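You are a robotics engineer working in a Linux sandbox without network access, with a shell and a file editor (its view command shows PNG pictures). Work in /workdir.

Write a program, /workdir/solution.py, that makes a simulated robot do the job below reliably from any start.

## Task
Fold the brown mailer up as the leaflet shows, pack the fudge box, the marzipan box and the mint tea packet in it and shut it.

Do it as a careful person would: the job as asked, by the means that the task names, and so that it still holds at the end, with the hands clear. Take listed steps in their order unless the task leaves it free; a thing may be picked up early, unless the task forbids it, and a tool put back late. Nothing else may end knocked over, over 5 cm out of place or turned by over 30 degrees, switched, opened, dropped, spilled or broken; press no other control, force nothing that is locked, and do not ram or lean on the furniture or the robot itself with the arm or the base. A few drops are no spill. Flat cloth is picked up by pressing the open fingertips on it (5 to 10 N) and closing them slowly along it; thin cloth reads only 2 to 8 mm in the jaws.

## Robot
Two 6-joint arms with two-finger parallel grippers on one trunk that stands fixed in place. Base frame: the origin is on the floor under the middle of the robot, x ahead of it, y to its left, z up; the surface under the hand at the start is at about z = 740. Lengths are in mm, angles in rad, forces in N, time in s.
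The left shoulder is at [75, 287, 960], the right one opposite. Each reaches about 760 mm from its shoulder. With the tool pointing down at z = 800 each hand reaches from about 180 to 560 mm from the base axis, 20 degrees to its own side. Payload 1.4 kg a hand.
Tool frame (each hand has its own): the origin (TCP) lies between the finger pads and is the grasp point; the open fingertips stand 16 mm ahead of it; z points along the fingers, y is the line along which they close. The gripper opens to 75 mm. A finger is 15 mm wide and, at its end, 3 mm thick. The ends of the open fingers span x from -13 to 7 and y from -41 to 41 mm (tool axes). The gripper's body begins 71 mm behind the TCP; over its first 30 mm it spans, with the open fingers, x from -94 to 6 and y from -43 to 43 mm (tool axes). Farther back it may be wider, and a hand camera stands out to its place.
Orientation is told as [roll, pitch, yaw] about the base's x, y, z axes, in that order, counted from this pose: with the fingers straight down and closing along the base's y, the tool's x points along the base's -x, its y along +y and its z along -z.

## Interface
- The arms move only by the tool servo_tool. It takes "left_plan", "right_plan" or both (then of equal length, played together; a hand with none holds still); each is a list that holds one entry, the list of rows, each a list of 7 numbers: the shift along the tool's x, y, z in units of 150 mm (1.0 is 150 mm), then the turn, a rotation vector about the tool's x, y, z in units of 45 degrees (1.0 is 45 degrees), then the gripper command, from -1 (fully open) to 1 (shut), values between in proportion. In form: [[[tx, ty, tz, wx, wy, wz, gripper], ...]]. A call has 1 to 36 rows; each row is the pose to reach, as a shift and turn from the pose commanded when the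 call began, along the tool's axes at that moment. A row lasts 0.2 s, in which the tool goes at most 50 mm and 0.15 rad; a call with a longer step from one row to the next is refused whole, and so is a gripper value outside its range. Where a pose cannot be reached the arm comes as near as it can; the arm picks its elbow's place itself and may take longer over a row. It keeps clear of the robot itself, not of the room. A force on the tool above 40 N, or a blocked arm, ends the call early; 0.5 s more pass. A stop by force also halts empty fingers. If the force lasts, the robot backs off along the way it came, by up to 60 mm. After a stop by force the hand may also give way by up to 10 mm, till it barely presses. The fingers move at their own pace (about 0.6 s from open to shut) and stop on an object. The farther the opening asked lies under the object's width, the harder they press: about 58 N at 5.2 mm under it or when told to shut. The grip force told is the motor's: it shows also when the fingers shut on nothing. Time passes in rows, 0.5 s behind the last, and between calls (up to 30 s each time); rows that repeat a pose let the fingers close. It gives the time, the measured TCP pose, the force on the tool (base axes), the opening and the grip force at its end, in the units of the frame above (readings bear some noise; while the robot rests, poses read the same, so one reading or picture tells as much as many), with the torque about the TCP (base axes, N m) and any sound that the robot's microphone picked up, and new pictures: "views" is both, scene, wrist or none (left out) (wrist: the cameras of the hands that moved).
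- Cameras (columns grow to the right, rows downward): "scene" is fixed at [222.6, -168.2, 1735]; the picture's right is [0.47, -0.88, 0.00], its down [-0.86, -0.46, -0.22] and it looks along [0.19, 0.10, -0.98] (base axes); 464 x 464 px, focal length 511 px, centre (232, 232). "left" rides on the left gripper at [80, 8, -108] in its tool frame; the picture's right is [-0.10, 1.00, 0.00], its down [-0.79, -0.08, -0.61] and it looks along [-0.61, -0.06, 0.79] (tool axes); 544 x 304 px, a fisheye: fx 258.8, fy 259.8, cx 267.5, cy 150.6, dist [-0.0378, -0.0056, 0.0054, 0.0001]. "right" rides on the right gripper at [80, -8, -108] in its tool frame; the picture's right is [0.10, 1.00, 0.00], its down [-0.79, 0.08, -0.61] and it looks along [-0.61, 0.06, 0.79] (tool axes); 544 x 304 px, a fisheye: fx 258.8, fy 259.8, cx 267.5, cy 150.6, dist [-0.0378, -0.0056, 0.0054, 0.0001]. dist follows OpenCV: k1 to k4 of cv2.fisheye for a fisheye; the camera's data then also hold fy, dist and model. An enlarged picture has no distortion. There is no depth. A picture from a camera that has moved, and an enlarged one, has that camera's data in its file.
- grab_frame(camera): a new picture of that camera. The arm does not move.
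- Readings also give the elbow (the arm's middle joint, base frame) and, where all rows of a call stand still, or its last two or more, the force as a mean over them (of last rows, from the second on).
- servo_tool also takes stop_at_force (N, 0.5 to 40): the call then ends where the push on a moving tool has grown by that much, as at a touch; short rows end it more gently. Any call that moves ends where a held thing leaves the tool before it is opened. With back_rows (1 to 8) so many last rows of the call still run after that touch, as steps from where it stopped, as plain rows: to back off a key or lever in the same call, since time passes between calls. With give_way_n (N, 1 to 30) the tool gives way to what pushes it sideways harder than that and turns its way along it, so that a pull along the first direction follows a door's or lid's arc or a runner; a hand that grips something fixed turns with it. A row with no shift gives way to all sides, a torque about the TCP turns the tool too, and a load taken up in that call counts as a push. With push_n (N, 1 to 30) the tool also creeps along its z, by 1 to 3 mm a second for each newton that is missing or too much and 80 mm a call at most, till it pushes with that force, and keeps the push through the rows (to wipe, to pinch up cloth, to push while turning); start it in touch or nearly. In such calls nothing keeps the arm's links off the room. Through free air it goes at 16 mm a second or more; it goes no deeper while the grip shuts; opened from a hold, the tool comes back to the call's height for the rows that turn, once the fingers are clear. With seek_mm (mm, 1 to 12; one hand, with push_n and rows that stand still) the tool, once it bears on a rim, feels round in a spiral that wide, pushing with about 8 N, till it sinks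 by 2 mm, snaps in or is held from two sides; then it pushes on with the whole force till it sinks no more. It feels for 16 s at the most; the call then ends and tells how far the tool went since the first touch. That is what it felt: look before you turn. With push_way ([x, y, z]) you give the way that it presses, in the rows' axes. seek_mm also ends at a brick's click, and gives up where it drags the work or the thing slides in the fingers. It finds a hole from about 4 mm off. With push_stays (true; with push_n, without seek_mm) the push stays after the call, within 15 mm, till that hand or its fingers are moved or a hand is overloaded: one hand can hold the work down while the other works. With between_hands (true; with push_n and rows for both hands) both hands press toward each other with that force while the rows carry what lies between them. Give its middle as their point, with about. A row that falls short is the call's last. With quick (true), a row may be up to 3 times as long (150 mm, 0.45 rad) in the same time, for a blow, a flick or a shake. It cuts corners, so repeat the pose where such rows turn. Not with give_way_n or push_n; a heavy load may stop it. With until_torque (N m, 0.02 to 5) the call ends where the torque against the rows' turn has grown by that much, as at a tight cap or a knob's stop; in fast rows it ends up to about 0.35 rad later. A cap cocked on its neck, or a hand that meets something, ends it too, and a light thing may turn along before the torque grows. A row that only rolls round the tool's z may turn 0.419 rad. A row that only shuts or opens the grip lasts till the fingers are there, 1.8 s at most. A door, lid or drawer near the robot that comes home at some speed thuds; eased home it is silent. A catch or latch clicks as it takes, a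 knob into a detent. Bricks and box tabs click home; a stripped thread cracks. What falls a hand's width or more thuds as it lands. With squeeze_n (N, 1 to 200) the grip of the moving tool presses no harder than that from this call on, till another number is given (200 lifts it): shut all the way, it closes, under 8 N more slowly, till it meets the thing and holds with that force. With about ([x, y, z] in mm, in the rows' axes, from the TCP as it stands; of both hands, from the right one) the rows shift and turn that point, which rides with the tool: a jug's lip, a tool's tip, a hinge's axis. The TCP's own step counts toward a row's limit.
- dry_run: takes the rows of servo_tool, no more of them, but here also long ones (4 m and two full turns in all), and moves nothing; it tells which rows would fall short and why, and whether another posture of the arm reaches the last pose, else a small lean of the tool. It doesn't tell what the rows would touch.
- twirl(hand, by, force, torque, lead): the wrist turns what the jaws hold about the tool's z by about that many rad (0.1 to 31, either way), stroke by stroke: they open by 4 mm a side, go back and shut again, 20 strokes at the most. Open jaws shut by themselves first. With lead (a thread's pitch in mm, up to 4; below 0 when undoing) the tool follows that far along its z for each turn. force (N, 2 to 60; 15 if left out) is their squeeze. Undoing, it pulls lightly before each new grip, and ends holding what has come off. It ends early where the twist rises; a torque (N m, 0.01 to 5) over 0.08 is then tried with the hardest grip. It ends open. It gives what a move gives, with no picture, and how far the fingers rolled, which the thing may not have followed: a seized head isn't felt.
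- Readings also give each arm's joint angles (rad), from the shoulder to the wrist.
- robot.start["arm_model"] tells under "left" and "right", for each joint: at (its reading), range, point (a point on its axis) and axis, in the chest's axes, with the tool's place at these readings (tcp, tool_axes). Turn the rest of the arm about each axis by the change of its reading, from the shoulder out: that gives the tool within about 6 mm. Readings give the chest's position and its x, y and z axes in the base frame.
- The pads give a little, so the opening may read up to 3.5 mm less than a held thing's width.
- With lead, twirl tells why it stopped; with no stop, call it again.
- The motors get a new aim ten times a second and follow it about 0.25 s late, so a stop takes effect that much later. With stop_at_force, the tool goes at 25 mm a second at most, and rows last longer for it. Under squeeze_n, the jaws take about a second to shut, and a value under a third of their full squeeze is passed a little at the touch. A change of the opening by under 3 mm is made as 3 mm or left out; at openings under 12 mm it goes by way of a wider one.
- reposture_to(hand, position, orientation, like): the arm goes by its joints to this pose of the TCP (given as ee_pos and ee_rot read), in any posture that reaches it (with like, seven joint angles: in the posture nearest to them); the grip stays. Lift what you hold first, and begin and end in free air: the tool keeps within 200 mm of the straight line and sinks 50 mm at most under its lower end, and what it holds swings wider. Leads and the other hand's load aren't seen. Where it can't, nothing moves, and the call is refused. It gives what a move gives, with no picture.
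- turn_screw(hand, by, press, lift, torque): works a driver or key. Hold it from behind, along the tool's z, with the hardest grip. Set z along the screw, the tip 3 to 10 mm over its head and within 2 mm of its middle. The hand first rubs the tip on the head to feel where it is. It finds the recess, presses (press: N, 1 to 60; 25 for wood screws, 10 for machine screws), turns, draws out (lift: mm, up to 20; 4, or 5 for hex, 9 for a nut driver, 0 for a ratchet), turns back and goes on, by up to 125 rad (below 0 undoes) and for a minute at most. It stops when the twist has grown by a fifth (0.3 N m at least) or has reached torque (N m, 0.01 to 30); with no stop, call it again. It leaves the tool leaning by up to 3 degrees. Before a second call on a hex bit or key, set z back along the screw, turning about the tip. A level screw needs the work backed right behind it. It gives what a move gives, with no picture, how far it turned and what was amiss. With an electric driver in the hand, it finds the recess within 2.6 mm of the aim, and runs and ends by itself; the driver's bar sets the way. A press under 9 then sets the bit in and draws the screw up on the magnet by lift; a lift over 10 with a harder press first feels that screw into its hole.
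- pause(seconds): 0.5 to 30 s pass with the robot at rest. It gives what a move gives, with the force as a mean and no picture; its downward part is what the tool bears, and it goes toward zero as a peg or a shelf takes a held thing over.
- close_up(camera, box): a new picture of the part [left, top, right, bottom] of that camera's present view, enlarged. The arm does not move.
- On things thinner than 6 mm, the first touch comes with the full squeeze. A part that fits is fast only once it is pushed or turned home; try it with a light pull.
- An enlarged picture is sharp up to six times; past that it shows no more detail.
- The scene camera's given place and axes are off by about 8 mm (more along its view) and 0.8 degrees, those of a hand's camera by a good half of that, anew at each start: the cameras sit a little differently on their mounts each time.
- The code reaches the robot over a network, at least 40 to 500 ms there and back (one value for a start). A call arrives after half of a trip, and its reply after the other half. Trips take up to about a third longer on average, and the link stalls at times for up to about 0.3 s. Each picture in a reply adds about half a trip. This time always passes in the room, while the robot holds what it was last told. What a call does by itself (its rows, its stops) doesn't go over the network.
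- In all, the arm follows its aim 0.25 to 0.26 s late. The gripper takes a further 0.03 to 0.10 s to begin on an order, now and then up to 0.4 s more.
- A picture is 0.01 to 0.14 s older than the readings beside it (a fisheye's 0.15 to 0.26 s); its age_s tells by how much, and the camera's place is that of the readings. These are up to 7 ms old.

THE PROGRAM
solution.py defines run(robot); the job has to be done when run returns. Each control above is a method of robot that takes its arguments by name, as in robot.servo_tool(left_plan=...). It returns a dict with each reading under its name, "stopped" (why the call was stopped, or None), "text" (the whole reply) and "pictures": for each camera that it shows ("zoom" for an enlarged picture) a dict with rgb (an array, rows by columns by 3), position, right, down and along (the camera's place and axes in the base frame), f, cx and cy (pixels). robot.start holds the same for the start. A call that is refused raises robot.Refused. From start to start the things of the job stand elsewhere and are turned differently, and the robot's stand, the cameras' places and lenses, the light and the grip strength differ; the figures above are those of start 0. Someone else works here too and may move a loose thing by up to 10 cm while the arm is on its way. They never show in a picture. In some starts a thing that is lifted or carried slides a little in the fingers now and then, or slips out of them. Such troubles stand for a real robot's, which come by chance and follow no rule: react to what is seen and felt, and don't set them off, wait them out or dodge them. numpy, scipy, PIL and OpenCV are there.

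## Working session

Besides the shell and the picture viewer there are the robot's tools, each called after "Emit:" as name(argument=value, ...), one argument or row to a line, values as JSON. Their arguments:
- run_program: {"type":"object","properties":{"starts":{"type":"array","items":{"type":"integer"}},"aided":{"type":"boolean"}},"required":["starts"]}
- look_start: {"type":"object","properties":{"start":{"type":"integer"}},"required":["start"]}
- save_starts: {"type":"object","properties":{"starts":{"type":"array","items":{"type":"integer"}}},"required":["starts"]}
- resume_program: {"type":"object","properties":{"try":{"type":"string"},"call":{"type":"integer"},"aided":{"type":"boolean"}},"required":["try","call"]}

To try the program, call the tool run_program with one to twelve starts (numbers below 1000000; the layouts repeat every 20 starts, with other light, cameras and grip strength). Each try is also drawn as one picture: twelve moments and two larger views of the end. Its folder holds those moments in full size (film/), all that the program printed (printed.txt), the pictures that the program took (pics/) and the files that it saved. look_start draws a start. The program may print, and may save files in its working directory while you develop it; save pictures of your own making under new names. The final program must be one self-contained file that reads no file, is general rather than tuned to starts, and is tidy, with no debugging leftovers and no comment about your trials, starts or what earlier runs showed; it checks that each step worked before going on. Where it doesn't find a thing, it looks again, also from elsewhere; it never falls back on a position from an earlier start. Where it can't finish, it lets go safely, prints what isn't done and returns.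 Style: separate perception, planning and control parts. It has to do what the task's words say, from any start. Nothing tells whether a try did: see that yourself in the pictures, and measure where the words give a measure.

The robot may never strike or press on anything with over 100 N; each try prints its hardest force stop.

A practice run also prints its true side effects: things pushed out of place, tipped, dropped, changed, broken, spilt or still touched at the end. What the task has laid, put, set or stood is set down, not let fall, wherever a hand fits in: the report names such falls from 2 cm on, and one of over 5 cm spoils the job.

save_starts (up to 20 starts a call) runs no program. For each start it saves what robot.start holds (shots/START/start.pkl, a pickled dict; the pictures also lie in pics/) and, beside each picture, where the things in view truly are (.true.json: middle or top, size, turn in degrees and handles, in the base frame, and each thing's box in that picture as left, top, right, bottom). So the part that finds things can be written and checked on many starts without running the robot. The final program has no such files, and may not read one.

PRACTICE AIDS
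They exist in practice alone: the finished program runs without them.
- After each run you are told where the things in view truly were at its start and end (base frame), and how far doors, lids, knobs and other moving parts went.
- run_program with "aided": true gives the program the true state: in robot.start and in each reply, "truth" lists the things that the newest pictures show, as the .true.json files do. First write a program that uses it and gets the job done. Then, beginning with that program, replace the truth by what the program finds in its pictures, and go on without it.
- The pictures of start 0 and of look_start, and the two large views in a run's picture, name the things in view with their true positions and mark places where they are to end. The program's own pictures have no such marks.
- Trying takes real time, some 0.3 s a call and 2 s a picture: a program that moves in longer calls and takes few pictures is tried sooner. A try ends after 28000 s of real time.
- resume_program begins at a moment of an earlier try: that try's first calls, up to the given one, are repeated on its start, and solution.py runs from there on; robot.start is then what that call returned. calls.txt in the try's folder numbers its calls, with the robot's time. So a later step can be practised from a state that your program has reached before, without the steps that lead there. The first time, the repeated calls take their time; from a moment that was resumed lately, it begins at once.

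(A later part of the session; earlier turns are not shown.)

```bash
cd /workdir; wc -l src/*.py; cat src/i_steps.py
```

```text
   97 src/a_geometry.py
   72 src/b_mailer.py
   92 src/c_arm.py
  294 src/d_vision.py
  250 src/e_sight.py
  361 src/f_plan.py
  100 src/g_control.py
  176 src/h_job.py
  468 src/i_steps.py
 1910 total


# ---------------------------------------------------------------- control: the job's steps

ROLLED = {"back ear": 90, "front ear": 90, "outer": 90, "top": 84, "inner": 96}


def each(crease, *angles, **others):
    """Outcomes that differ in one crease's angle."""
    return [{crease: angle, **others} for angle in angles]


class Job(Bench):
    """The steps of the job. Each is attempted, checked by sight and attempted again if need be."""

    def __init__(self, robot):
        super().__init__(robot)
        self.packed = {}

    def achieve(self, what, done, attempt, outcomes=lambda: [{}], measure=(), tries=5):
        for _ in range(tries):
            if done():
                return
            try:
                (self.square_up if self.has_strayed() else attempt)()
            except Hindered as trouble:
                print(f"{what}: {trouble}")
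                self.get_clear()
            self.survey(outcomes(), measure)
        if not done():
            raise Unfinished(what)

    def lies_at(self, goal, slack=9.0):
        off = inverse(goal) @ self.frame
        return np.hypot(*off[:2, 3]) < slack and abs(yaw_of(off)) < slack / 3

    def toward(self, hand, x=None, y=None):
        """The motion, in a hand's planning axes, that brings the mailer square to a place."""
        here = self.frame[:3, 3]
        motion = inverse(self.frame) @ on_table(here[0] if x is None else x, here[1] if y is None else y, 0)
        return motion if hand == "left" else MIRROR @ motion @ MIRROR

    def shifted(self, hand, motion):
        motion = motion if hand == "left" else MIRROR @ motion @ MIRROR
        self.frame = self.home = self.frame @ motion
        self.sight.adopt(self.sight.belief.assuming(box=self.sight.belief.box @ motion, slide=4))

    def has_strayed(self):
        return not self.lies_at(self.home, 30) and self.angles["lid"] < 20

    def square_up(self):
        if self.angles["front"] < 60:
            return self.slide_blank(self.home)
        hand = self.near_hand()
        self.hold_front_wall(hand, self.angles["front"], 3, self.home[1, 3])
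        self.let_go(hand)

    # -- room to work

    def make_room(self):
        self.home = self.frame
        goal = on_table(np.clip(self.frame[0, 3], *FLAT_X), np.clip(self.frame[1, 3], *WORK_Y), 0)
        self.find_items(ITEMS)
        for name in ITEMS:
            self.put_aside(name, goal)
        self.achieve("sliding the blank square", lambda: self.lies_at(goal), lambda: self.slide_blank(goal))

    def slide_blank(self, goal):
        hand, press = self.near_hand(), 12
        self.approach(hand, slide_key(130), slide_key(70))
        self.go(hand, slide_key(12), step=20)
        self.go(hand, slide_key(3), slide_key(2, press), step=5)
        t, motion = self.tool(hand), self.toward(hand, *goal[:2, 3])
        way, yaw = motion[:3, 3] / max(np.linalg.norm(motion[:3, 3]), 10), np.clip(yaw_of(motion), -3, 3)
        beyond, force = shift(8 * way) @ motion @ turn(UP, yaw), 0.5 * press * way - press * UP
        self.go(hand, *(Key(blend(np.eye(4), beyond, part) @ t, OPEN, force) for part in (0.05, 1)), step=12)
        self.shifted(hand, motion)
        self.go(hand, slide_key(3), slide_key(70), free=True)

    # -- ears, back wall and front wall

    def fold_back_ear(self, hand):
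        ear = f"{hand} back ear"
        self.achieve(f"folding the {ear}", lambda: self.angles[ear] > 76, lambda: self.work_back_ear(hand),
                     lambda: each(ear, 0, 12, 25, 45, 65, 85), [ear], tries=7)

    def work_back_ear(self, hand):
        holder, angle = OTHER[hand], self.angles[f"{hand} back ear"]
        self.approach(holder, press_key(120).off(v=30), press_key(60))
        self.go(holder, press_key(10), step=20)
        self.go(holder, press_key(-1, 4), press_key(-3, 22), step=5)
        if angle < 11:
            self.lift_back_ear(hand)
        else:
            self.sweep_back_ear(hand, angle)
        self.go(holder, press_key(5), press_key(50).off(v=10), free=True)

    def lift_back_ear(self, hand):
        keys = ear_lift()
        start = keys[0]

        def beside(v, z, force):
            return Key(start.off(v=v, z=z).t, start.width, force, start.at)

        def contact():
            return apply(self.tool(hand) @ inverse(start.t), start.at) - start.at

        self.approach(hand, start.off(v=30, z=120), start.off(v=10, z=50))
        self.go(hand, start.off(v=10, z=10), step=20)
        self.go(hand, beside(10, -1, -4 * UP), step=5)
        table = contact()[2] + 0.12 * (self.control.force(hand)[2] - 3)
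        self.go(hand, beside(3, table, -5 * UP), beside(0, table, (0, -11, -7)), step=6)
        keys = [key.moved(shift(0, contact()[1], table)) for key in keys]
        self.go(hand, *keys, step=10, hold=10)
        self.go(hand, keys[-3].off(v=8), keys[-3].off(v=35, z=10), keys[-3].off(v=45, z=70), step=15, free=True)

    def sweep_back_ear(self, hand, angle):
        keys = ear_sweep(angle, 148)
        self.approach(hand, keys[0].off(v=40, z=120), keys[0].off(v=22, z=45))
        self.go(hand, keys[0].off(v=20), keys[0], step=8)
        self.go(hand, *keys[1:], step=10, hold=25)
        self.go(hand, keys[-3], keys[-4].off(v=18), keys[-4].off(v=45, z=70), free=True)

    def fold_back_wall(self):
        def outcomes():
            return each("back", 0, 20, 32, 45, base=0) + [{"back": a, "base": a} for a in (15, 28, 42)]

        self.achieve("raising the back wall", lambda: self.angles["back"] > 33, self.raise_back_wall, outcomes, ["back"])

    def stand_back_wall(self, hand):
        """Takes a back ear and turns the back wall upright by it, till the ear stands on the base."""
        wall = self.angles["back"]
        spin, u = (np.interp(wall - self.angles["base"], (0, 30), ends) for ends in ((8, 44), (78, 87)))
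        limit = min(spin + (40 if self.angles[f"{hand} front ear"] > 45 else 52), 84)
        self.grasp(hand, ear_grip(named(hand, self.angles), spin, u), back=50)
        grip = carried(self.tool(hand), BACK_EAR, named(hand, self.angles))

        def key(angle, press):
            if spin < 20:
                return back_wall_key(grip, angle, press, 0.009 * (angle - wall), at=(BASE_U, 85, 0))
            return back_wall_key(grip, angle, press, 0.1)

        free_to = max(wall + 3, 36 if spin < 20 else 44)
        self.go(hand, *(key(angle, 3).moved(shift(6 * UP)) for angle in np.linspace(wall, free_to, 3)))
        self.go(hand, *map(key, np.linspace(free_to + 3, limit, 5), np.linspace(12, 18, 5)), step=5)
        self.check_hold(hand)
        self.go(hand, back_wall_key(grip, limit, 22, 0.1), hold=2, squeeze_n=20)
        self.go(hand, *(back_wall_key(grip, a, 24, 0, limit) for a in np.linspace(limit, 90, 4)[1:]), step=5, hold=3)
        return grip, limit

    def raise_back_wall(self):
        hand = self.near_hand()
        grip, limit = self.stand_back_wall(hand)
        self.control.pause(5)
        self.go(hand, back_wall_key(grip, 80, 3, 0, limit - 5), step=6)
        self.let_go(hand)

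    def fold_front_wall(self):
        def outcomes():
            back = self.angles["back"]
            return each("front", 0, 30, 55, 70, 83, base=0) + each("front", 0, 20, base=back)

        self.achieve("folding the front wall", lambda: self.angles["front"] > 78, self.work_front_wall, outcomes,
                     ["front", "base"], tries=7)

    def work_front_wall(self):
        hand, tilt, wall, back = self.near_hand(), self.angles["base"], self.angles["front"], self.angles["back"]
        if tilt + wall < 30:
            self.approach(hand, lid_down_key(back, 30).off(u=-20, z=60), lid_down_key(back, 25))
            self.go(hand, *(lid_down_key(angle) for angle in np.linspace(back, 6, 4)), step=10)
            self.go(hand, lid_down_key(6).off(z=130), free=True)
            return
        self.grasp(hand, front_grip(tilt, wall, 45), back=60)
        raising = [(0.85 * tilt, 25, 0.2), (0.55 * tilt, 48, 0.35), (3 + 0.1 * tilt, 72, 0.5)]
        self.go(hand, *(front_wall_key(*row) for row in raising + [(2, 100, 0.6)] if row[1] > wall), step=15)
        self.check_hold(hand)
        self.shifted(hand, self.toward(hand, OVERFOLD_X))
        self.go(hand, front_wall_key(2, 118, 0.7), front_wall_key(0, 130, 0.75), front_wall_key(0, 144, 0.85), hold=28)
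        self.check_hold(hand)
        self.go(hand, front_wall_key(1, 120, 0.5))
        self.shifted(hand, self.toward(hand, WORK_X))
        self.go(hand, front_wall_key(2, 105, 0.3), front_wall_key(1, 86, 0))
        self.let_go(hand)

    def hold_front_wall(self, hand, wall, press, y=None):
        """Grips the front wall, sets the mailer square and bears down on it."""
        self.grasp(hand, front_grip(0, self.angles["front"], 36, 28, 28, 28))
        t = carried(self.tool(hand), "front", self.angles)({"front": wall})
        self.shifted(hand, self.toward(hand, WORK_X, y))
        self.go(hand, Key(t, 0).off(z=3), step=15)
        self.go(hand, Key(t, 0, -press * UP, (-BASE_U, 28, 0)), step=5, hold=2)
        self.check_hold(hand)

    def fold_front_ear(self, hand):
        ear = f"{hand} front ear"
        self.achieve(f"folding the {ear}", lambda: self.angles[ear] > 76, lambda: self.sweep_front_ear(hand),
                     lambda: each(ear, 0, 30, 55, 70, 85), [ear])

    def sweep_front_ear(self, hand):
        keys = front_ear_sweep(self.angles[f"{hand} front ear"], 136)
        self.hold_front_wall(OTHER[hand], 85, 22)
        self.approach(hand, keys[0].off(back=130, width=OPEN), keys[0].off(back=70, width=OPEN))
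        self.go(hand, keys[0].off(back=60), keys[0], step=20)
        self.go(hand, *keys[1:], step=12, hold=25)
        self.check_hold(OTHER[hand])
        clear = front_ear_sweep(60, 146)[0]
        self.go(hand, keys[-2], front_ear_sweep(100, 146)[0], clear, clear.off(v=30, z=70), step=15, free=True)
        self.let_go(OTHER[hand])

    # -- side walls

    def is_rolled(self, side):
        return self.angles[f"{side} outer"] > 80 and self.angles[f"{side} top"] + self.angles[f"{side} inner"] > 165

    def side_outcomes(self, side):
        rolled = {"back": 90, "front": 89, **{f"left {part}": angle for part, angle in ROLLED.items()}}
        sprung = [{"left outer": outer, "left top": top, "left inner": inner}
                  for outer, top, inner in ((0, 0, 0), (20, 5, 5), (45, 10, 5), (45, 45, 25), (48, 50, 50))]
        return [named(side, outcome) for outcome in [rolled] + sprung]

    def roll_side(self, hand):
        self.achieve(f"rolling the {hand} wall", lambda: self.is_rolled(hand), lambda: self.roll(hand),
                     lambda: self.side_outcomes(hand), [f"{hand} outer"])
        self.lock({f"{hand} {part}": angle for part, angle in ROLLED.items()})
        if self.is_rolled(OTHER[hand]):
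            self.lock({"base": 0, "front": 89.5, "back": 90})

    def hold_back_wall(self, hand):
        """Grips a back ear and holds the back wall upright; returns the holder's keys."""
        grip, limit = self.stand_back_wall(hand)
        self.go(hand, back_wall_key(grip, 90, 24, 0, limit), hold=3, squeeze_n=200)
        self.check_hold(hand)
        t = carried(self.tool(hand), BACK_EAR, {"back": 92.3, BACK_EAR: 89})({"back": 86, BACK_EAR: 89})
        return lambda **tilting: holder_key(t, (BASE_U, 85, 0), 20, 0.6, **tilting)

    def hold_side_wall(self, hand):
        """Grips a rolled wall; returns the holder's keys."""
        key = clamp_key(17, width=40)
        self.approach(hand, key.off(z=150), key.off(z=75))
        self.go(hand, key, step=15)
        self.go(hand, key.off(width=0), hold=4, squeeze_n=200)
        self.check_hold(hand)
        t = self.tool(hand)
        return lambda **tilting: holder_key(t, (10, 85, 0), 18, 0, **tilting)

    def roll(self, hand):
        holder, sweep = OTHER[hand], roll_sweep()
        if self.angles["base"] > 10:
            return self.raise_back_wall()
        holding = self.hold_side_wall(holder) if self.is_rolled(holder) else self.hold_back_wall(holder)
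        self.go(hand, sweep[0].off(v=45, z=100), sweep[0].off(v=33), step=40, free=True)
        self.go(holder, holding(tilt=9))
        self.go(hand, sweep[0], step=12)
        self.go(holder, holding(push=4, prop=0.9))
        self.check_hold(holder)
        self.go(hand, *sweep[1:], step=12)
        self.check_hold(holder)
        self.go(hand, *roll_over(), step=10)
        self.go(hand, clamp_key(22, width=16, push=5), clamp_key(22, push=3), hold=5)
        self.go(hand, clamp_key(22), hold=3, squeeze_n=12)
        for z, press in ((16, 8), (13, 16), (12, 22), (11, 27), (9, 30)):
            self.go(hand, clamp_key(z, press), step=4, hold=2)
            if "heard" in self.control.reading:
                break
        self.go(hand, clamp_key(17), hold=3, squeeze_n=200)
        self.let_go(hand, 30, 90)
        self.let_go(holder, 30, 90)

    # -- the items

    def find_items(self, names):
        """Looks about for items that have not been seen."""
        for lookout in ITEM_LOOKOUTS:
            missing = [name for name in names if name not in self.sight.items]
            if missing:
                self.sight.spot_items(self.shots_from(lookout), missing)
        if not self.resting:
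            self.rest(*SIDE)
        for name in set(names) - set(self.sight.items):
            raise Unfinished(f"the {name} was not found")

    def place_of(self, name):
        self.find_items([name])
        return self.sight.items[name]

    def fetch(self, name, hand, carriage):
        """Takes an item after a close look at it and brings it along its route."""
        seen, expected = self.sight.items, carriage.route[0]
        if OTHER[hand] not in self.resting:
            self.rest(OTHER[hand])
        del seen[name]
        above = Key(expected @ carriage.grip, OPEN)
        self.move({hand: [above.off(z=170), above.off(z=60, back=25)]}, step=45, hold=2, free=True, views="wrist")
        if not self.sight.spot_items(self.shots([hand]), [name]) or distance(seen[name], expected) > 20:
            raise Hindered("it is not where it was")
        place = seen.pop(name)
        place = place @ turn(UP, 180 * (abs(yaw_of(inverse(expected) @ place)) > 90))
        key = Key(place @ carriage.grip, min(OPEN, ITEMS[name][1] + 26))
        self.move({hand: [key.off(z=30), key.off(z=2)]}, step=14)
        self.move({hand: [key.off(z=2, width=0)]}, hold=5, squeeze_n=10)
        self.carry(name, hand, [key.off(z=CARRY_Z, width=0)], step=15)
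        self.carry(name, hand, [Key(t @ carriage.grip, 0) for t in carriage.route[2:]], step=30)

    def carry(self, name, hand, keys, **options):
        """Leads a held item through keys; if it is held up on the way, it is set down where it is."""
        arrived = self.control.move({hand: keys}, through_slips=False, **options)
        if abs(self.control.width(hand) - ITEMS[name][1]) > 6:
            raise Hindered("it is not in the hand")
        if not arrived:
            here = Key(self.control.tool(hand), 0)
            self.control.move({hand: [here.off(z=TABLE_Z + 6 - apply(here.t, TIP)[2])]}, step=8, stop_at_force=14)
            raise Hindered("it was held up on its way")

    def best_move(self, name, box, areas, obstacles):
        """The hand and the carriage that bring an item to the handiest free place; None if there is no such place."""
        place = self.place_of(name)
        hand, spots = hand_beside(box, place), free_spots(name, self.sight.items, box, areas)
        carriages = [best_carriage(self.control.arms[hand], place, spot, obstacles, FETCHING_PITCHES)
                     for spot in spots[:3] + spots[3::8]]
        return (hand, max(carriages, key=lambda way: way.feasible or way.merit)) if spots else None

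    def set_down(self, name, hand, carriage):
        self.fetch(name, hand, carriage)
        spot = shift(-CARRY_Z * UP) @ carriage.route[-1]
        end = Key(spot @ carriage.grip, 0)
        self.carry(name, hand, [end.off(z=2)], step=10)
        self.move({hand: [end.off(z=2, width=ITEMS[name][1] + 16)] * 2 + [end.off(z=90, width=OPEN)]}, free=True)
        self.sight.items[name] = spot

    def put_aside(self, name, goal):
        """Moves an item that is in the way, or that the upright lid would screen."""
        def move():
            place, areas = self.place_of(name), work_areas(self.frame, goal)
            screened = place[0, 3] > WORK_X and not packing_carriage(self.control.arms, place, on_table(WORK_X, goal[1, 3], 0))[1].feasible
            return (screened or in_the_way(name, place, areas)) and self.best_move(name, goal, areas, np.zeros((0, 3)))

        self.achieve(f"putting the {name} aside", lambda: not move(), lambda: self.set_down(name, *move()))

    def pack(self, name):
        hand, carriage = packing_carriage(self.control.arms, self.place_of(name), self.frame)
        move = not carriage.feasible and self.best_move(name, self.frame, [], apply(self.frame, TRAY_RIM))
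        if move and move[1].merit > carriage.merit:
            return self.set_down(name, *move)
        self.fetch(name, hand, carriage)
        side, (v, floor) = SIDE[hand], free_slot(name, self.packed.values())
        roll = 8 * np.sign(v) * (abs(v) > 20)

        def over(u, v, z, roll=0):
            return Key(self.frame @ shift(u, v, CARD + z) @ turn(X, roll) @ carriage.grip, 0)

        self.carry(name, hand, [over(GATE_U, side * 160, CARRY_Z), over(-22, side * 155, 76), over(-15, v, 76), over(0, v, 68)])
        end = over(2, v, floor + 3 + abs(roll) * 0.35, roll)
        self.carry(name, hand, [over(2, v, 35, roll), end], step=12)
        end = end.off(width=ITEMS[name][1] + 6)
        self.move({hand: [end]}, hold=2)
        self.move({hand: [end.off(back=50), end.off(back=110)]}, free=True)

    def is_packed(self, name):
        """Looks into the tray for an item that is not known to lie elsewhere."""
        if name not in self.packed and name not in self.sight.items:
            hand = self.near_hand()
            self.go(hand, TRAY_LOOKOUT, step=45, hold=2, free=True, views="wrist")
            span = self.sight.span_in_tray(name, self.shots([hand])[0])
            self.packed.update({name: span} if span else {})
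            self.rest(hand)
        return name in self.packed

    def pack_items(self):
        for name in sorted(SLOTS, key=lambda item: not packing_carriage(self.control.arms, self.place_of(item), self.frame)[1].feasible):
            self.achieve(f"packing the {name}", lambda: self.is_packed(name), lambda: self.pack(name), tries=7)

    # -- flap, wings and lid

    def fold_flap(self):
        self.achieve("folding the tuck flap", lambda: self.angles["flap"] > 45, self.bend_flap,
                     lambda: [{"lid": 0, "flap": flap} for flap in (0, 30, 55)], ["flap", "lid"])

    def bend_flap(self):
        hand, holder = "left", "right"
        self.hold_front_wall(holder, self.angles["front"], 18, 30)
        self.grasp(hand, flap_grip(self.angles["lid"], self.angles["flap"], 40), back=50)
        self.go(hand, flap_grip(-8, 30, 0, 0.3, 4), flap_grip(-18, 70, 0, 0.4, 6), flap_grip(-30, 100, 0, 0.5, 7), hold=25)
        self.go(hand, flap_grip(-10, 75, 0, 0.2, 1), flap_grip(12, 54, 0, 0, -2))
        self.let_go(hand)
        self.let_go(holder)

    def fold_wing(self, hand):
        wing = f"{hand} wing"
        self.achieve(f"folding the {wing}", lambda: self.angles[wing] > 93, lambda: self.sweep_wing(hand),
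                     lambda: each(wing, 0, 35, 60, 80, 100), [wing])

    def sweep_wing(self, hand):
        self.hold_front_wall(OTHER[hand], self.angles["front"], 18, 30 * SIDE[hand])
        keys = wing_sweep(self.angles["lid"], self.angles[f"{hand} wing"])
        self.go(hand, keys[0].off(v=60, z=130), keys[0].off(v=40), keys[0], free=True)
        self.go(hand, *keys[1:], step=12, hold=25)
        opened = wing_key(self.angles["lid"], 100, 56, 0)
        self.go(hand, keys[-3], opened, opened.off(v=50, z=10), free=True)
        self.let_go(OTHER[hand])

    def is_shut(self):
        """Looks from low beside the mailer, where even a slightly raised lid stands out."""
        if self.angles["lid"] > 76:
            self.go("left", LID_LOOKOUT, step=40, hold=2, free=True, views="wrist")
            self.sight.refine(self.shots(["left"]), self.sight.belief.knowing({"flap": 89}).assuming({"lid": 91}, 4, slide=2))
            self.rest("left")
        return self.angles["lid"] > 84

    def shut_lid(self):
        def outcomes():
            return [{"lid": lid, "flap": flap} for lid, flap in ((0, 55), (15, 58), (30, 60), (50, 64), (70, 100), (90, 88))]

        self.achieve("shutting the lid", self.is_shut, self.tuck, outcomes, ["lid"])

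    def tuck(self):
        hand, stop, lid, flap = "left", "right", self.angles["lid"], self.angles["flap"]
        if lid < 64:
            above = tuck_key(lid, flap, flap, gap=14).off()
            self.approach(hand, above.off(z=60), above)
            rows = [(lid + 2, flap + 4)] + [row for row in ((12, flap + 16), (30, flap + 18), (44, flap + 20)) if row[0] > lid + 2]
            self.go(hand, *(tuck_key(*row, flap) for row in rows), step=10)
            self.go(stop, backstop_key(40).off(v=120, z=120), backstop_key(25).off(z=60), backstop_key(10), free=True)
            self.go(stop, backstop_key(2), step=6)
            keys = [pinch_key(angle, bend, flap, slack) for angle, bend, slack in
                    ((46, 90, 10), (47, 100, 10), (48, 110, 8), (52, 112, 2), (58, 112, 1), (64, 112, 1), (69, 112, 1))]
            keys += [lid_key(70, 8, 20, 56, 6), lid_key(72, 8, 12, 64, 2), lid_key(75, 8, 6)]
            for key in keys:
                self.go_both({hand: [key], stop: [backstop_key(0, max(key.force[0] - 2, 0))]}, step=6, hold=0)
            self.go(stop, backstop_key(15), backstop_key(25).off(z=70))
            self.rest(stop)
        else:
            self.approach(hand, lid_key(lid, 0).off(z=90), lid_key(lid, 0).off(z=40))
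        self.go(hand, lid_key(82, 9, 0), lid_key(90, 10), step=5)
        self.go(hand, lid_key(90, 20), step=5, hold=25)
        self.go(hand, lid_key(88, 0), lid_key(88, 0).off(z=60), step=6, free=True)

    def withdraw(self, refusal):
        try:
            self.get_clear()
            self.rest(*SIDE)
        except (Hindered, refusal) as trouble:
            print(f"The hands could not be drawn back: {trouble}")

    def steps(self):
        return [("find the blank", self.calibrate), ("make room", self.make_room),
                ("fold the left back ear", lambda: self.fold_back_ear("left")),
                ("fold the right back ear", lambda: self.fold_back_ear("right")),
                ("raise the back wall", self.fold_back_wall), ("raise the front wall", self.fold_front_wall),
                ("fold the left front ear", lambda: self.fold_front_ear("left")),
                ("fold the right front ear", lambda: self.fold_front_ear("right")),
                ("roll the right wall", lambda: self.roll_side("right")),
                ("roll the left wall", lambda: self.roll_side("left")),
                ("pack the items", self.pack_items), ("fold the tuck flap", self.fold_flap),
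                ("fold the right wing", lambda: self.fold_wing("right")),
                ("fold the left wing", lambda: self.fold_wing("left")), ("shut the lid", self.shut_lid)]


def run(robot):
    job = Job(robot)
    steps = job.steps()
    for index, (_, step) in enumerate(steps):
        try:
            step()
        except (Unfinished, Hindered, robot.Refused) as trouble:
            print(f"Giving up ({trouble}). Not done: " + ", ".join(what for what, _ in steps[index:]))
            job.withdraw(robot.Refused)
            return
    print("The mailer is folded, packed and shut.")
```

```bash
cd /workdir; cat src/h_job.py src/g_control.py
```

```text
# ---------------------------------------------------------------- control: hands and eyes at the mailer

WORK_X, FLAT_X, OVERFOLD_X = 365.0, (325.0, 345.0), 300.0
WORK_Y = (-60.0, 120.0)
HOLDS_CARD = 1.0


class Hindered(Exception):
    """An attempt has to be broken off; it may be made again."""


class Unfinished(Exception):
    """A step cannot be done."""


def named(side, angles):
    """Crease angles planned for the left side under their names for a side, and the other way round."""
    if side == "left":
        return dict(angles)
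    return {re.sub("left|right", lambda word: OTHER[word[0]], name): angle for name, angle in angles.items()}


class Bench:
    """Moves the hands in the mailer's axes and looks at the mailer."""

    def __init__(self, robot):
        self.control = Control(robot)
        self.sight = Sight(self.control.errors)
        self.frame = self.home = on_table(WORK_X, 0, 0)
        self.resting, self.locked = set(), set()

    @property
    def angles(self):
        return self.sight.belief.angles

    def near_hand(self):
        return "left" if self.frame[1, 3] > 0 else "right"

    def tool(self, hand):
        """The tool's pose in the mailer's axes, as the left hand would have it."""
        t = inverse(self.frame) @ self.control.tool(hand)
        return t if hand == "left" else MIRROR @ t @ MIRROR

    def move(self, plans, **options):
        """Leads the hands through keys in the base's axes."""
        self.resting -= set(plans)
        if not self.control.move(plans, **options):
            raise Hindered(self.control.reading["stopped"] or "a pose is out of reach")

    def go_both(self, plans, **options):
        self.move({hand: [key.on_side(hand).moved(self.frame) for key in keys] for hand, keys in plans.items()}, **options)

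    def go(self, hand, *keys, **options):
        self.go_both({hand: keys}, **options)

    def approach(self, hand, *keys):
        """Goes through free air to the last key and checks from there that the mailer lies as expected."""
        self.go(hand, *keys, step=40, hold=2, free=True, views="wrist")
        self.glance([hand])

    def grasp(self, hand, key, back=55):
        """Takes the card that a key's open jaws surround, coming along the fingers."""
        self.approach(hand, key.off(back=back + 65), key.off(back=back))
        self.go(hand, key, step=15)
        self.go(hand, key.off(width=0), hold=4, squeeze_n=200)
        self.check_hold(hand)

    def check_hold(self, hand):
        if self.control.width(hand) < HOLDS_CARD:
            raise Hindered(f"the {hand} hand holds no card")

    def let_go(self, hand, width=34, back=70):
        key = Key(self.tool(hand), self.control.opening[hand])
        self.go(hand, key, key.off(width=width), key.off(width=width), key.off(back=back, width=width), free=True)

    def rest(self, *hands, views="none"):
        """Takes the hands up and out to where they overlook the mailer; one after the other if need be."""
        def go_out(movers):
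            plans = {}
            for hand in movers:
                here = Key(self.tool(hand), self.control.opening[hand])
                plans[hand] = [here.off(v=25, z=np.clip(150 - here.t[2, 3], 0, None)), REST][hand in self.resting:]
            self.go_both(plans, step=45, hold=2, free=True, views=views)
            self.resting |= set(movers)

        try:
            go_out(hands)
        except Hindered:
            for hand in sorted(hands, key=lambda hand: -self.tool(hand)[2, 3]):
                go_out([hand])

    def get_clear(self):
        """Lets go of whatever the hands touch and draws them back."""
        for hand in set(SIDE) - self.resting:
            self.control.resync(hand)
            try:
                self.let_go(hand, min(OPEN, self.control.width(hand) + 24))
            except Hindered:
                pass

    def shots(self, hands):
        return [self.sight.shot(hand, self.control.picture(hand), self.control.measured(hand)) for hand in hands]

    def shots_from(self, lookout):
        self.go_both({hand: [lookout] for hand in SIDE}, step=45, hold=2, free=True, views="wrist")
        return self.shots(SIDE)

    def follow_belief(self):
        box = self.sight.belief.box
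        self.frame = shift(box[:3, 3]) @ turn(UP, yaw_of(box))

    def glance(self, hands, slide=3.0):
        prior = self.sight.belief.assuming(self.folded_creases(), 2, slide=slide)
        fit = self.sight.refine(self.shots(hands), prior)
        if fit.against > 12 and fit.share < 0.45:
            raise Hindered("the mailer is not where it was")
        self.follow_belief()

    def folded_creases(self):
        return {name: angle for name, angle in self.angles.items() if abs(angle) > 5 and name not in self.locked}

    def lock(self, angles):
        self.locked |= set(angles)
        self.sight.adopt(self.sight.belief.knowing(angles))

    def survey(self, outcomes=({},), measure=(), slide=8.0):
        """Finds out which outcome came about and where the mailer is; looks from elsewhere while that is unclear."""
        self.rest(*SIDE, views="wrist")
        shots = self.shots(SIDE)
        before = self.sight.belief.assuming(self.folded_creases(), 3, slide=slide)
        priors = [before.assuming(outcome) for outcome in outcomes]
        for lookout in [None] + OTHER_LOOKOUTS:
            shots += self.shots_from(lookout) if lookout else []
            best, *rivals = self.sight.ranked(shots, priors)
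            rivals = [rival for rival in rivals if any(abs(rival.angles[name] - best.angles[name]) > 8 for name in measure)]
            if (best.share > GOOD_SHARE and all(best.doubt(name) < 3.5 for name in measure)
                    and all(rival.score < best.score - 6 for rival in rivals)):
                break
        if not self.resting:
            self.rest(*SIDE)
        if best.share < 0.55:
            raise Unfinished("the mailer cannot be made out")
        self.sight.adopt(best)
        self.follow_belief()

    def calibrate(self):
        """Finds the blank, and learns from views of it how the hands and their cameras truly lie."""
        control, sight, seen = self.control, self.sight, []

        def note():
            for hand in SIDE:
                seen.append((hand, control.picture(hand), control.measured(hand)))
                sight.learn_camera(*seen[-1], control.width(hand))
            return [sight.shot(*view) for view in seen[-2:]]

        for lookout in [None, REST] + OTHER_LOOKOUTS:
            if lookout:
                self.shots_from(lookout)
            if sight.find_blank(note()):
                break
        else:
            raise Unfinished("the blank was not found")
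        self.frame = on_table(*np.clip(sight.belief.box[:2, 3], (330, -90), (370, 130)), 0)
        for lookout in [REST] + CALIBRATION_LOOKOUTS:
            self.shots_from(lookout)
            note()
        self.resting = set(SIDE)
        shots = [sight.shot(*view) for view in seen]
        sight.adopt(Belief.at_start(sight.belief.box).assuming(slide=10))
        for pair in zip(shots[::2], shots[1::2]):
            if sight.refine(pair, sight.belief).share <= GOOD_SHARE:
                sight.refine(pair, sight.belief.searched(pair))
        self.follow_belief()
        sight.spot_items(shots, ITEMS)


# ---------------------------------------------------------------- control: the arms

SAG = vec(0, 0, 2)


class Control:
    """Turns key poses into rows for the servo tool and keeps the latest readings."""

    def __init__(self, robot):
        self.robot, self.reading = robot, robot.start
        self.arms = {hand: Arm(robot.start, hand) for hand in SIDE}
        self.errors = {hand: ArmError(arm, hand) for hand, arm in self.arms.items()}
        self.aim = {hand: self.measured(hand) for hand in SIDE}
        self.opening = {hand: self.width(hand) for hand in SIDE}

    def measured(self, hand):
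        matrix = Rotation.from_euler("xyz", self.reading[hand + "_ee_rot"]).as_matrix() @ FINGERS_DOWN
        return pose(matrix, self.reading[hand + "_ee_pos"])

    def tool(self, hand):
        """Where the tool truly is."""
        return self.errors[hand].true_pose(self.measured(hand))

    def width(self, hand):
        return self.reading[hand + "_width"]

    def force(self, hand):
        return vec(*self.reading[hand + "_wrist_force"])

    def resync(self, hand):
        """In free air the hand rests near its command: what lies beyond the joints' friction is a lost count."""
        here, aim = self.measured(hand), self.aim[hand]
        off = here[:3, 3] + SAG - aim[:3, 3]
        twist = rotvec_of(here @ inverse(aim))
        self.aim[hand] = pose(rotation(twist - np.clip(twist, -0.012, 0.012)) @ aim[:3, :3],
                              aim[:3, 3] + off - np.clip(off, -1.5, 1.5))

    def between(self, stations, step):
        """Rows that lead from the present aim through the stations, none longer than a step."""
        rows = {hand: [(self.aim[hand], self.opening[hand])] for hand in stations}
        for index in range(max(len(way) for way in stations.values())):
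            goals = {hand: way[min(index, len(way) - 1)] for hand, way in stations.items()}
            ways = [inverse(rows[hand][-1][0]) @ goal for hand, (goal, _) in goals.items()]
            count = int(np.ceil(max(max(np.linalg.norm(way[:3, 3]) / step, np.linalg.norm(rotvec_of(way)) / 0.13, 1)
                                    for way in ways) - 1e-6))
            for hand, (goal, width) in goals.items():
                origin = rows[hand][-1][0]
                rows[hand] += [(blend(origin, goal, (k + 1) / count), width) for k in range(count)]
        return {hand: way[1:] for hand, way in rows.items()}

    def command(self, hand, key):
        return self.arms[hand].loaded(self.errors[hand].read_pose(key.t), key.force, key.at, key.moment)

    def rows(self, plans, step, hold):
        """The poses and openings, row by row and all within reach, that lead each hand through its keys."""
        rows = {hand: [(self.command(hand, key), key.width) for key in keys] for hand, keys in plans.items()}
        for _ in range(2):
            eased = {hand: [(self.arms[hand].eased(t), width) for t, width in way] for hand, way in rows.items()}
            rows = self.between(eased, step)
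        return {hand: way + way[-1:] * hold for hand, way in rows.items()}

    def call(self, rows, **options):
        for hand, way in rows.items():
            ways = [(inverse(self.aim[hand]) @ t, width) for t, width in way]
            options[hand + "_plan"] = [[[*(t[:3, 3] / 150), *(rotvec_of(t) / (np.pi / 4)), 1 - 2 * width / OPEN]
                                        for t, width in ways]]
        self.reading = self.robot.servo_tool(**options)
        for hand, way in rows.items():
            self.aim[hand], self.opening[hand] = way[-1]
        short = [hand for hand in rows if any(name.startswith(hand + " hand out of") for name in self.reading)]
        for hand in SIDE if self.reading["stopped"] else short:
            self.aim[hand] = self.measured(hand)
        return not (self.reading["stopped"] or short)

    def move(self, plans, step=30.0, hold=1, views="none", free=False, through_slips=True, **options):
        """Leads the hands through their keys; tells whether they got to the end."""
        rows = self.rows(plans, step, hold)
        standing = {hand: [(self.aim[hand], self.opening[hand])] for hand in SIDE if hand not in plans}
        while any(rows.values()):
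            last = all(len(way) <= 36 for way in rows.values())
            if self.call({hand: way[:36] for hand, way in rows.items()}, views=views if last else "none", **options):
                rows = {hand: way[36:] for hand, way in rows.items()}
                continue
            slip = re.search(r"row (\d+).*left the tool", self.reading["stopped"] or "")
            if not (slip and through_slips):
                return False
            rows = self.between({**standing, **{hand: way[int(slip[1]) - 1:] for hand, way in rows.items()}}, step)
        for hand in plans if free else ():
            self.resync(hand)
        return True

    def pause(self, seconds):
        self.reading = self.robot.pause(seconds=seconds)

    def picture(self, hand):
        """The picture that came with the latest readings, or else a new one."""
        pictures = self.reading.get("pictures", {})
        return (pictures if hand in pictures else self.robot.grab_frame(camera=hand)["pictures"])[hand]
```

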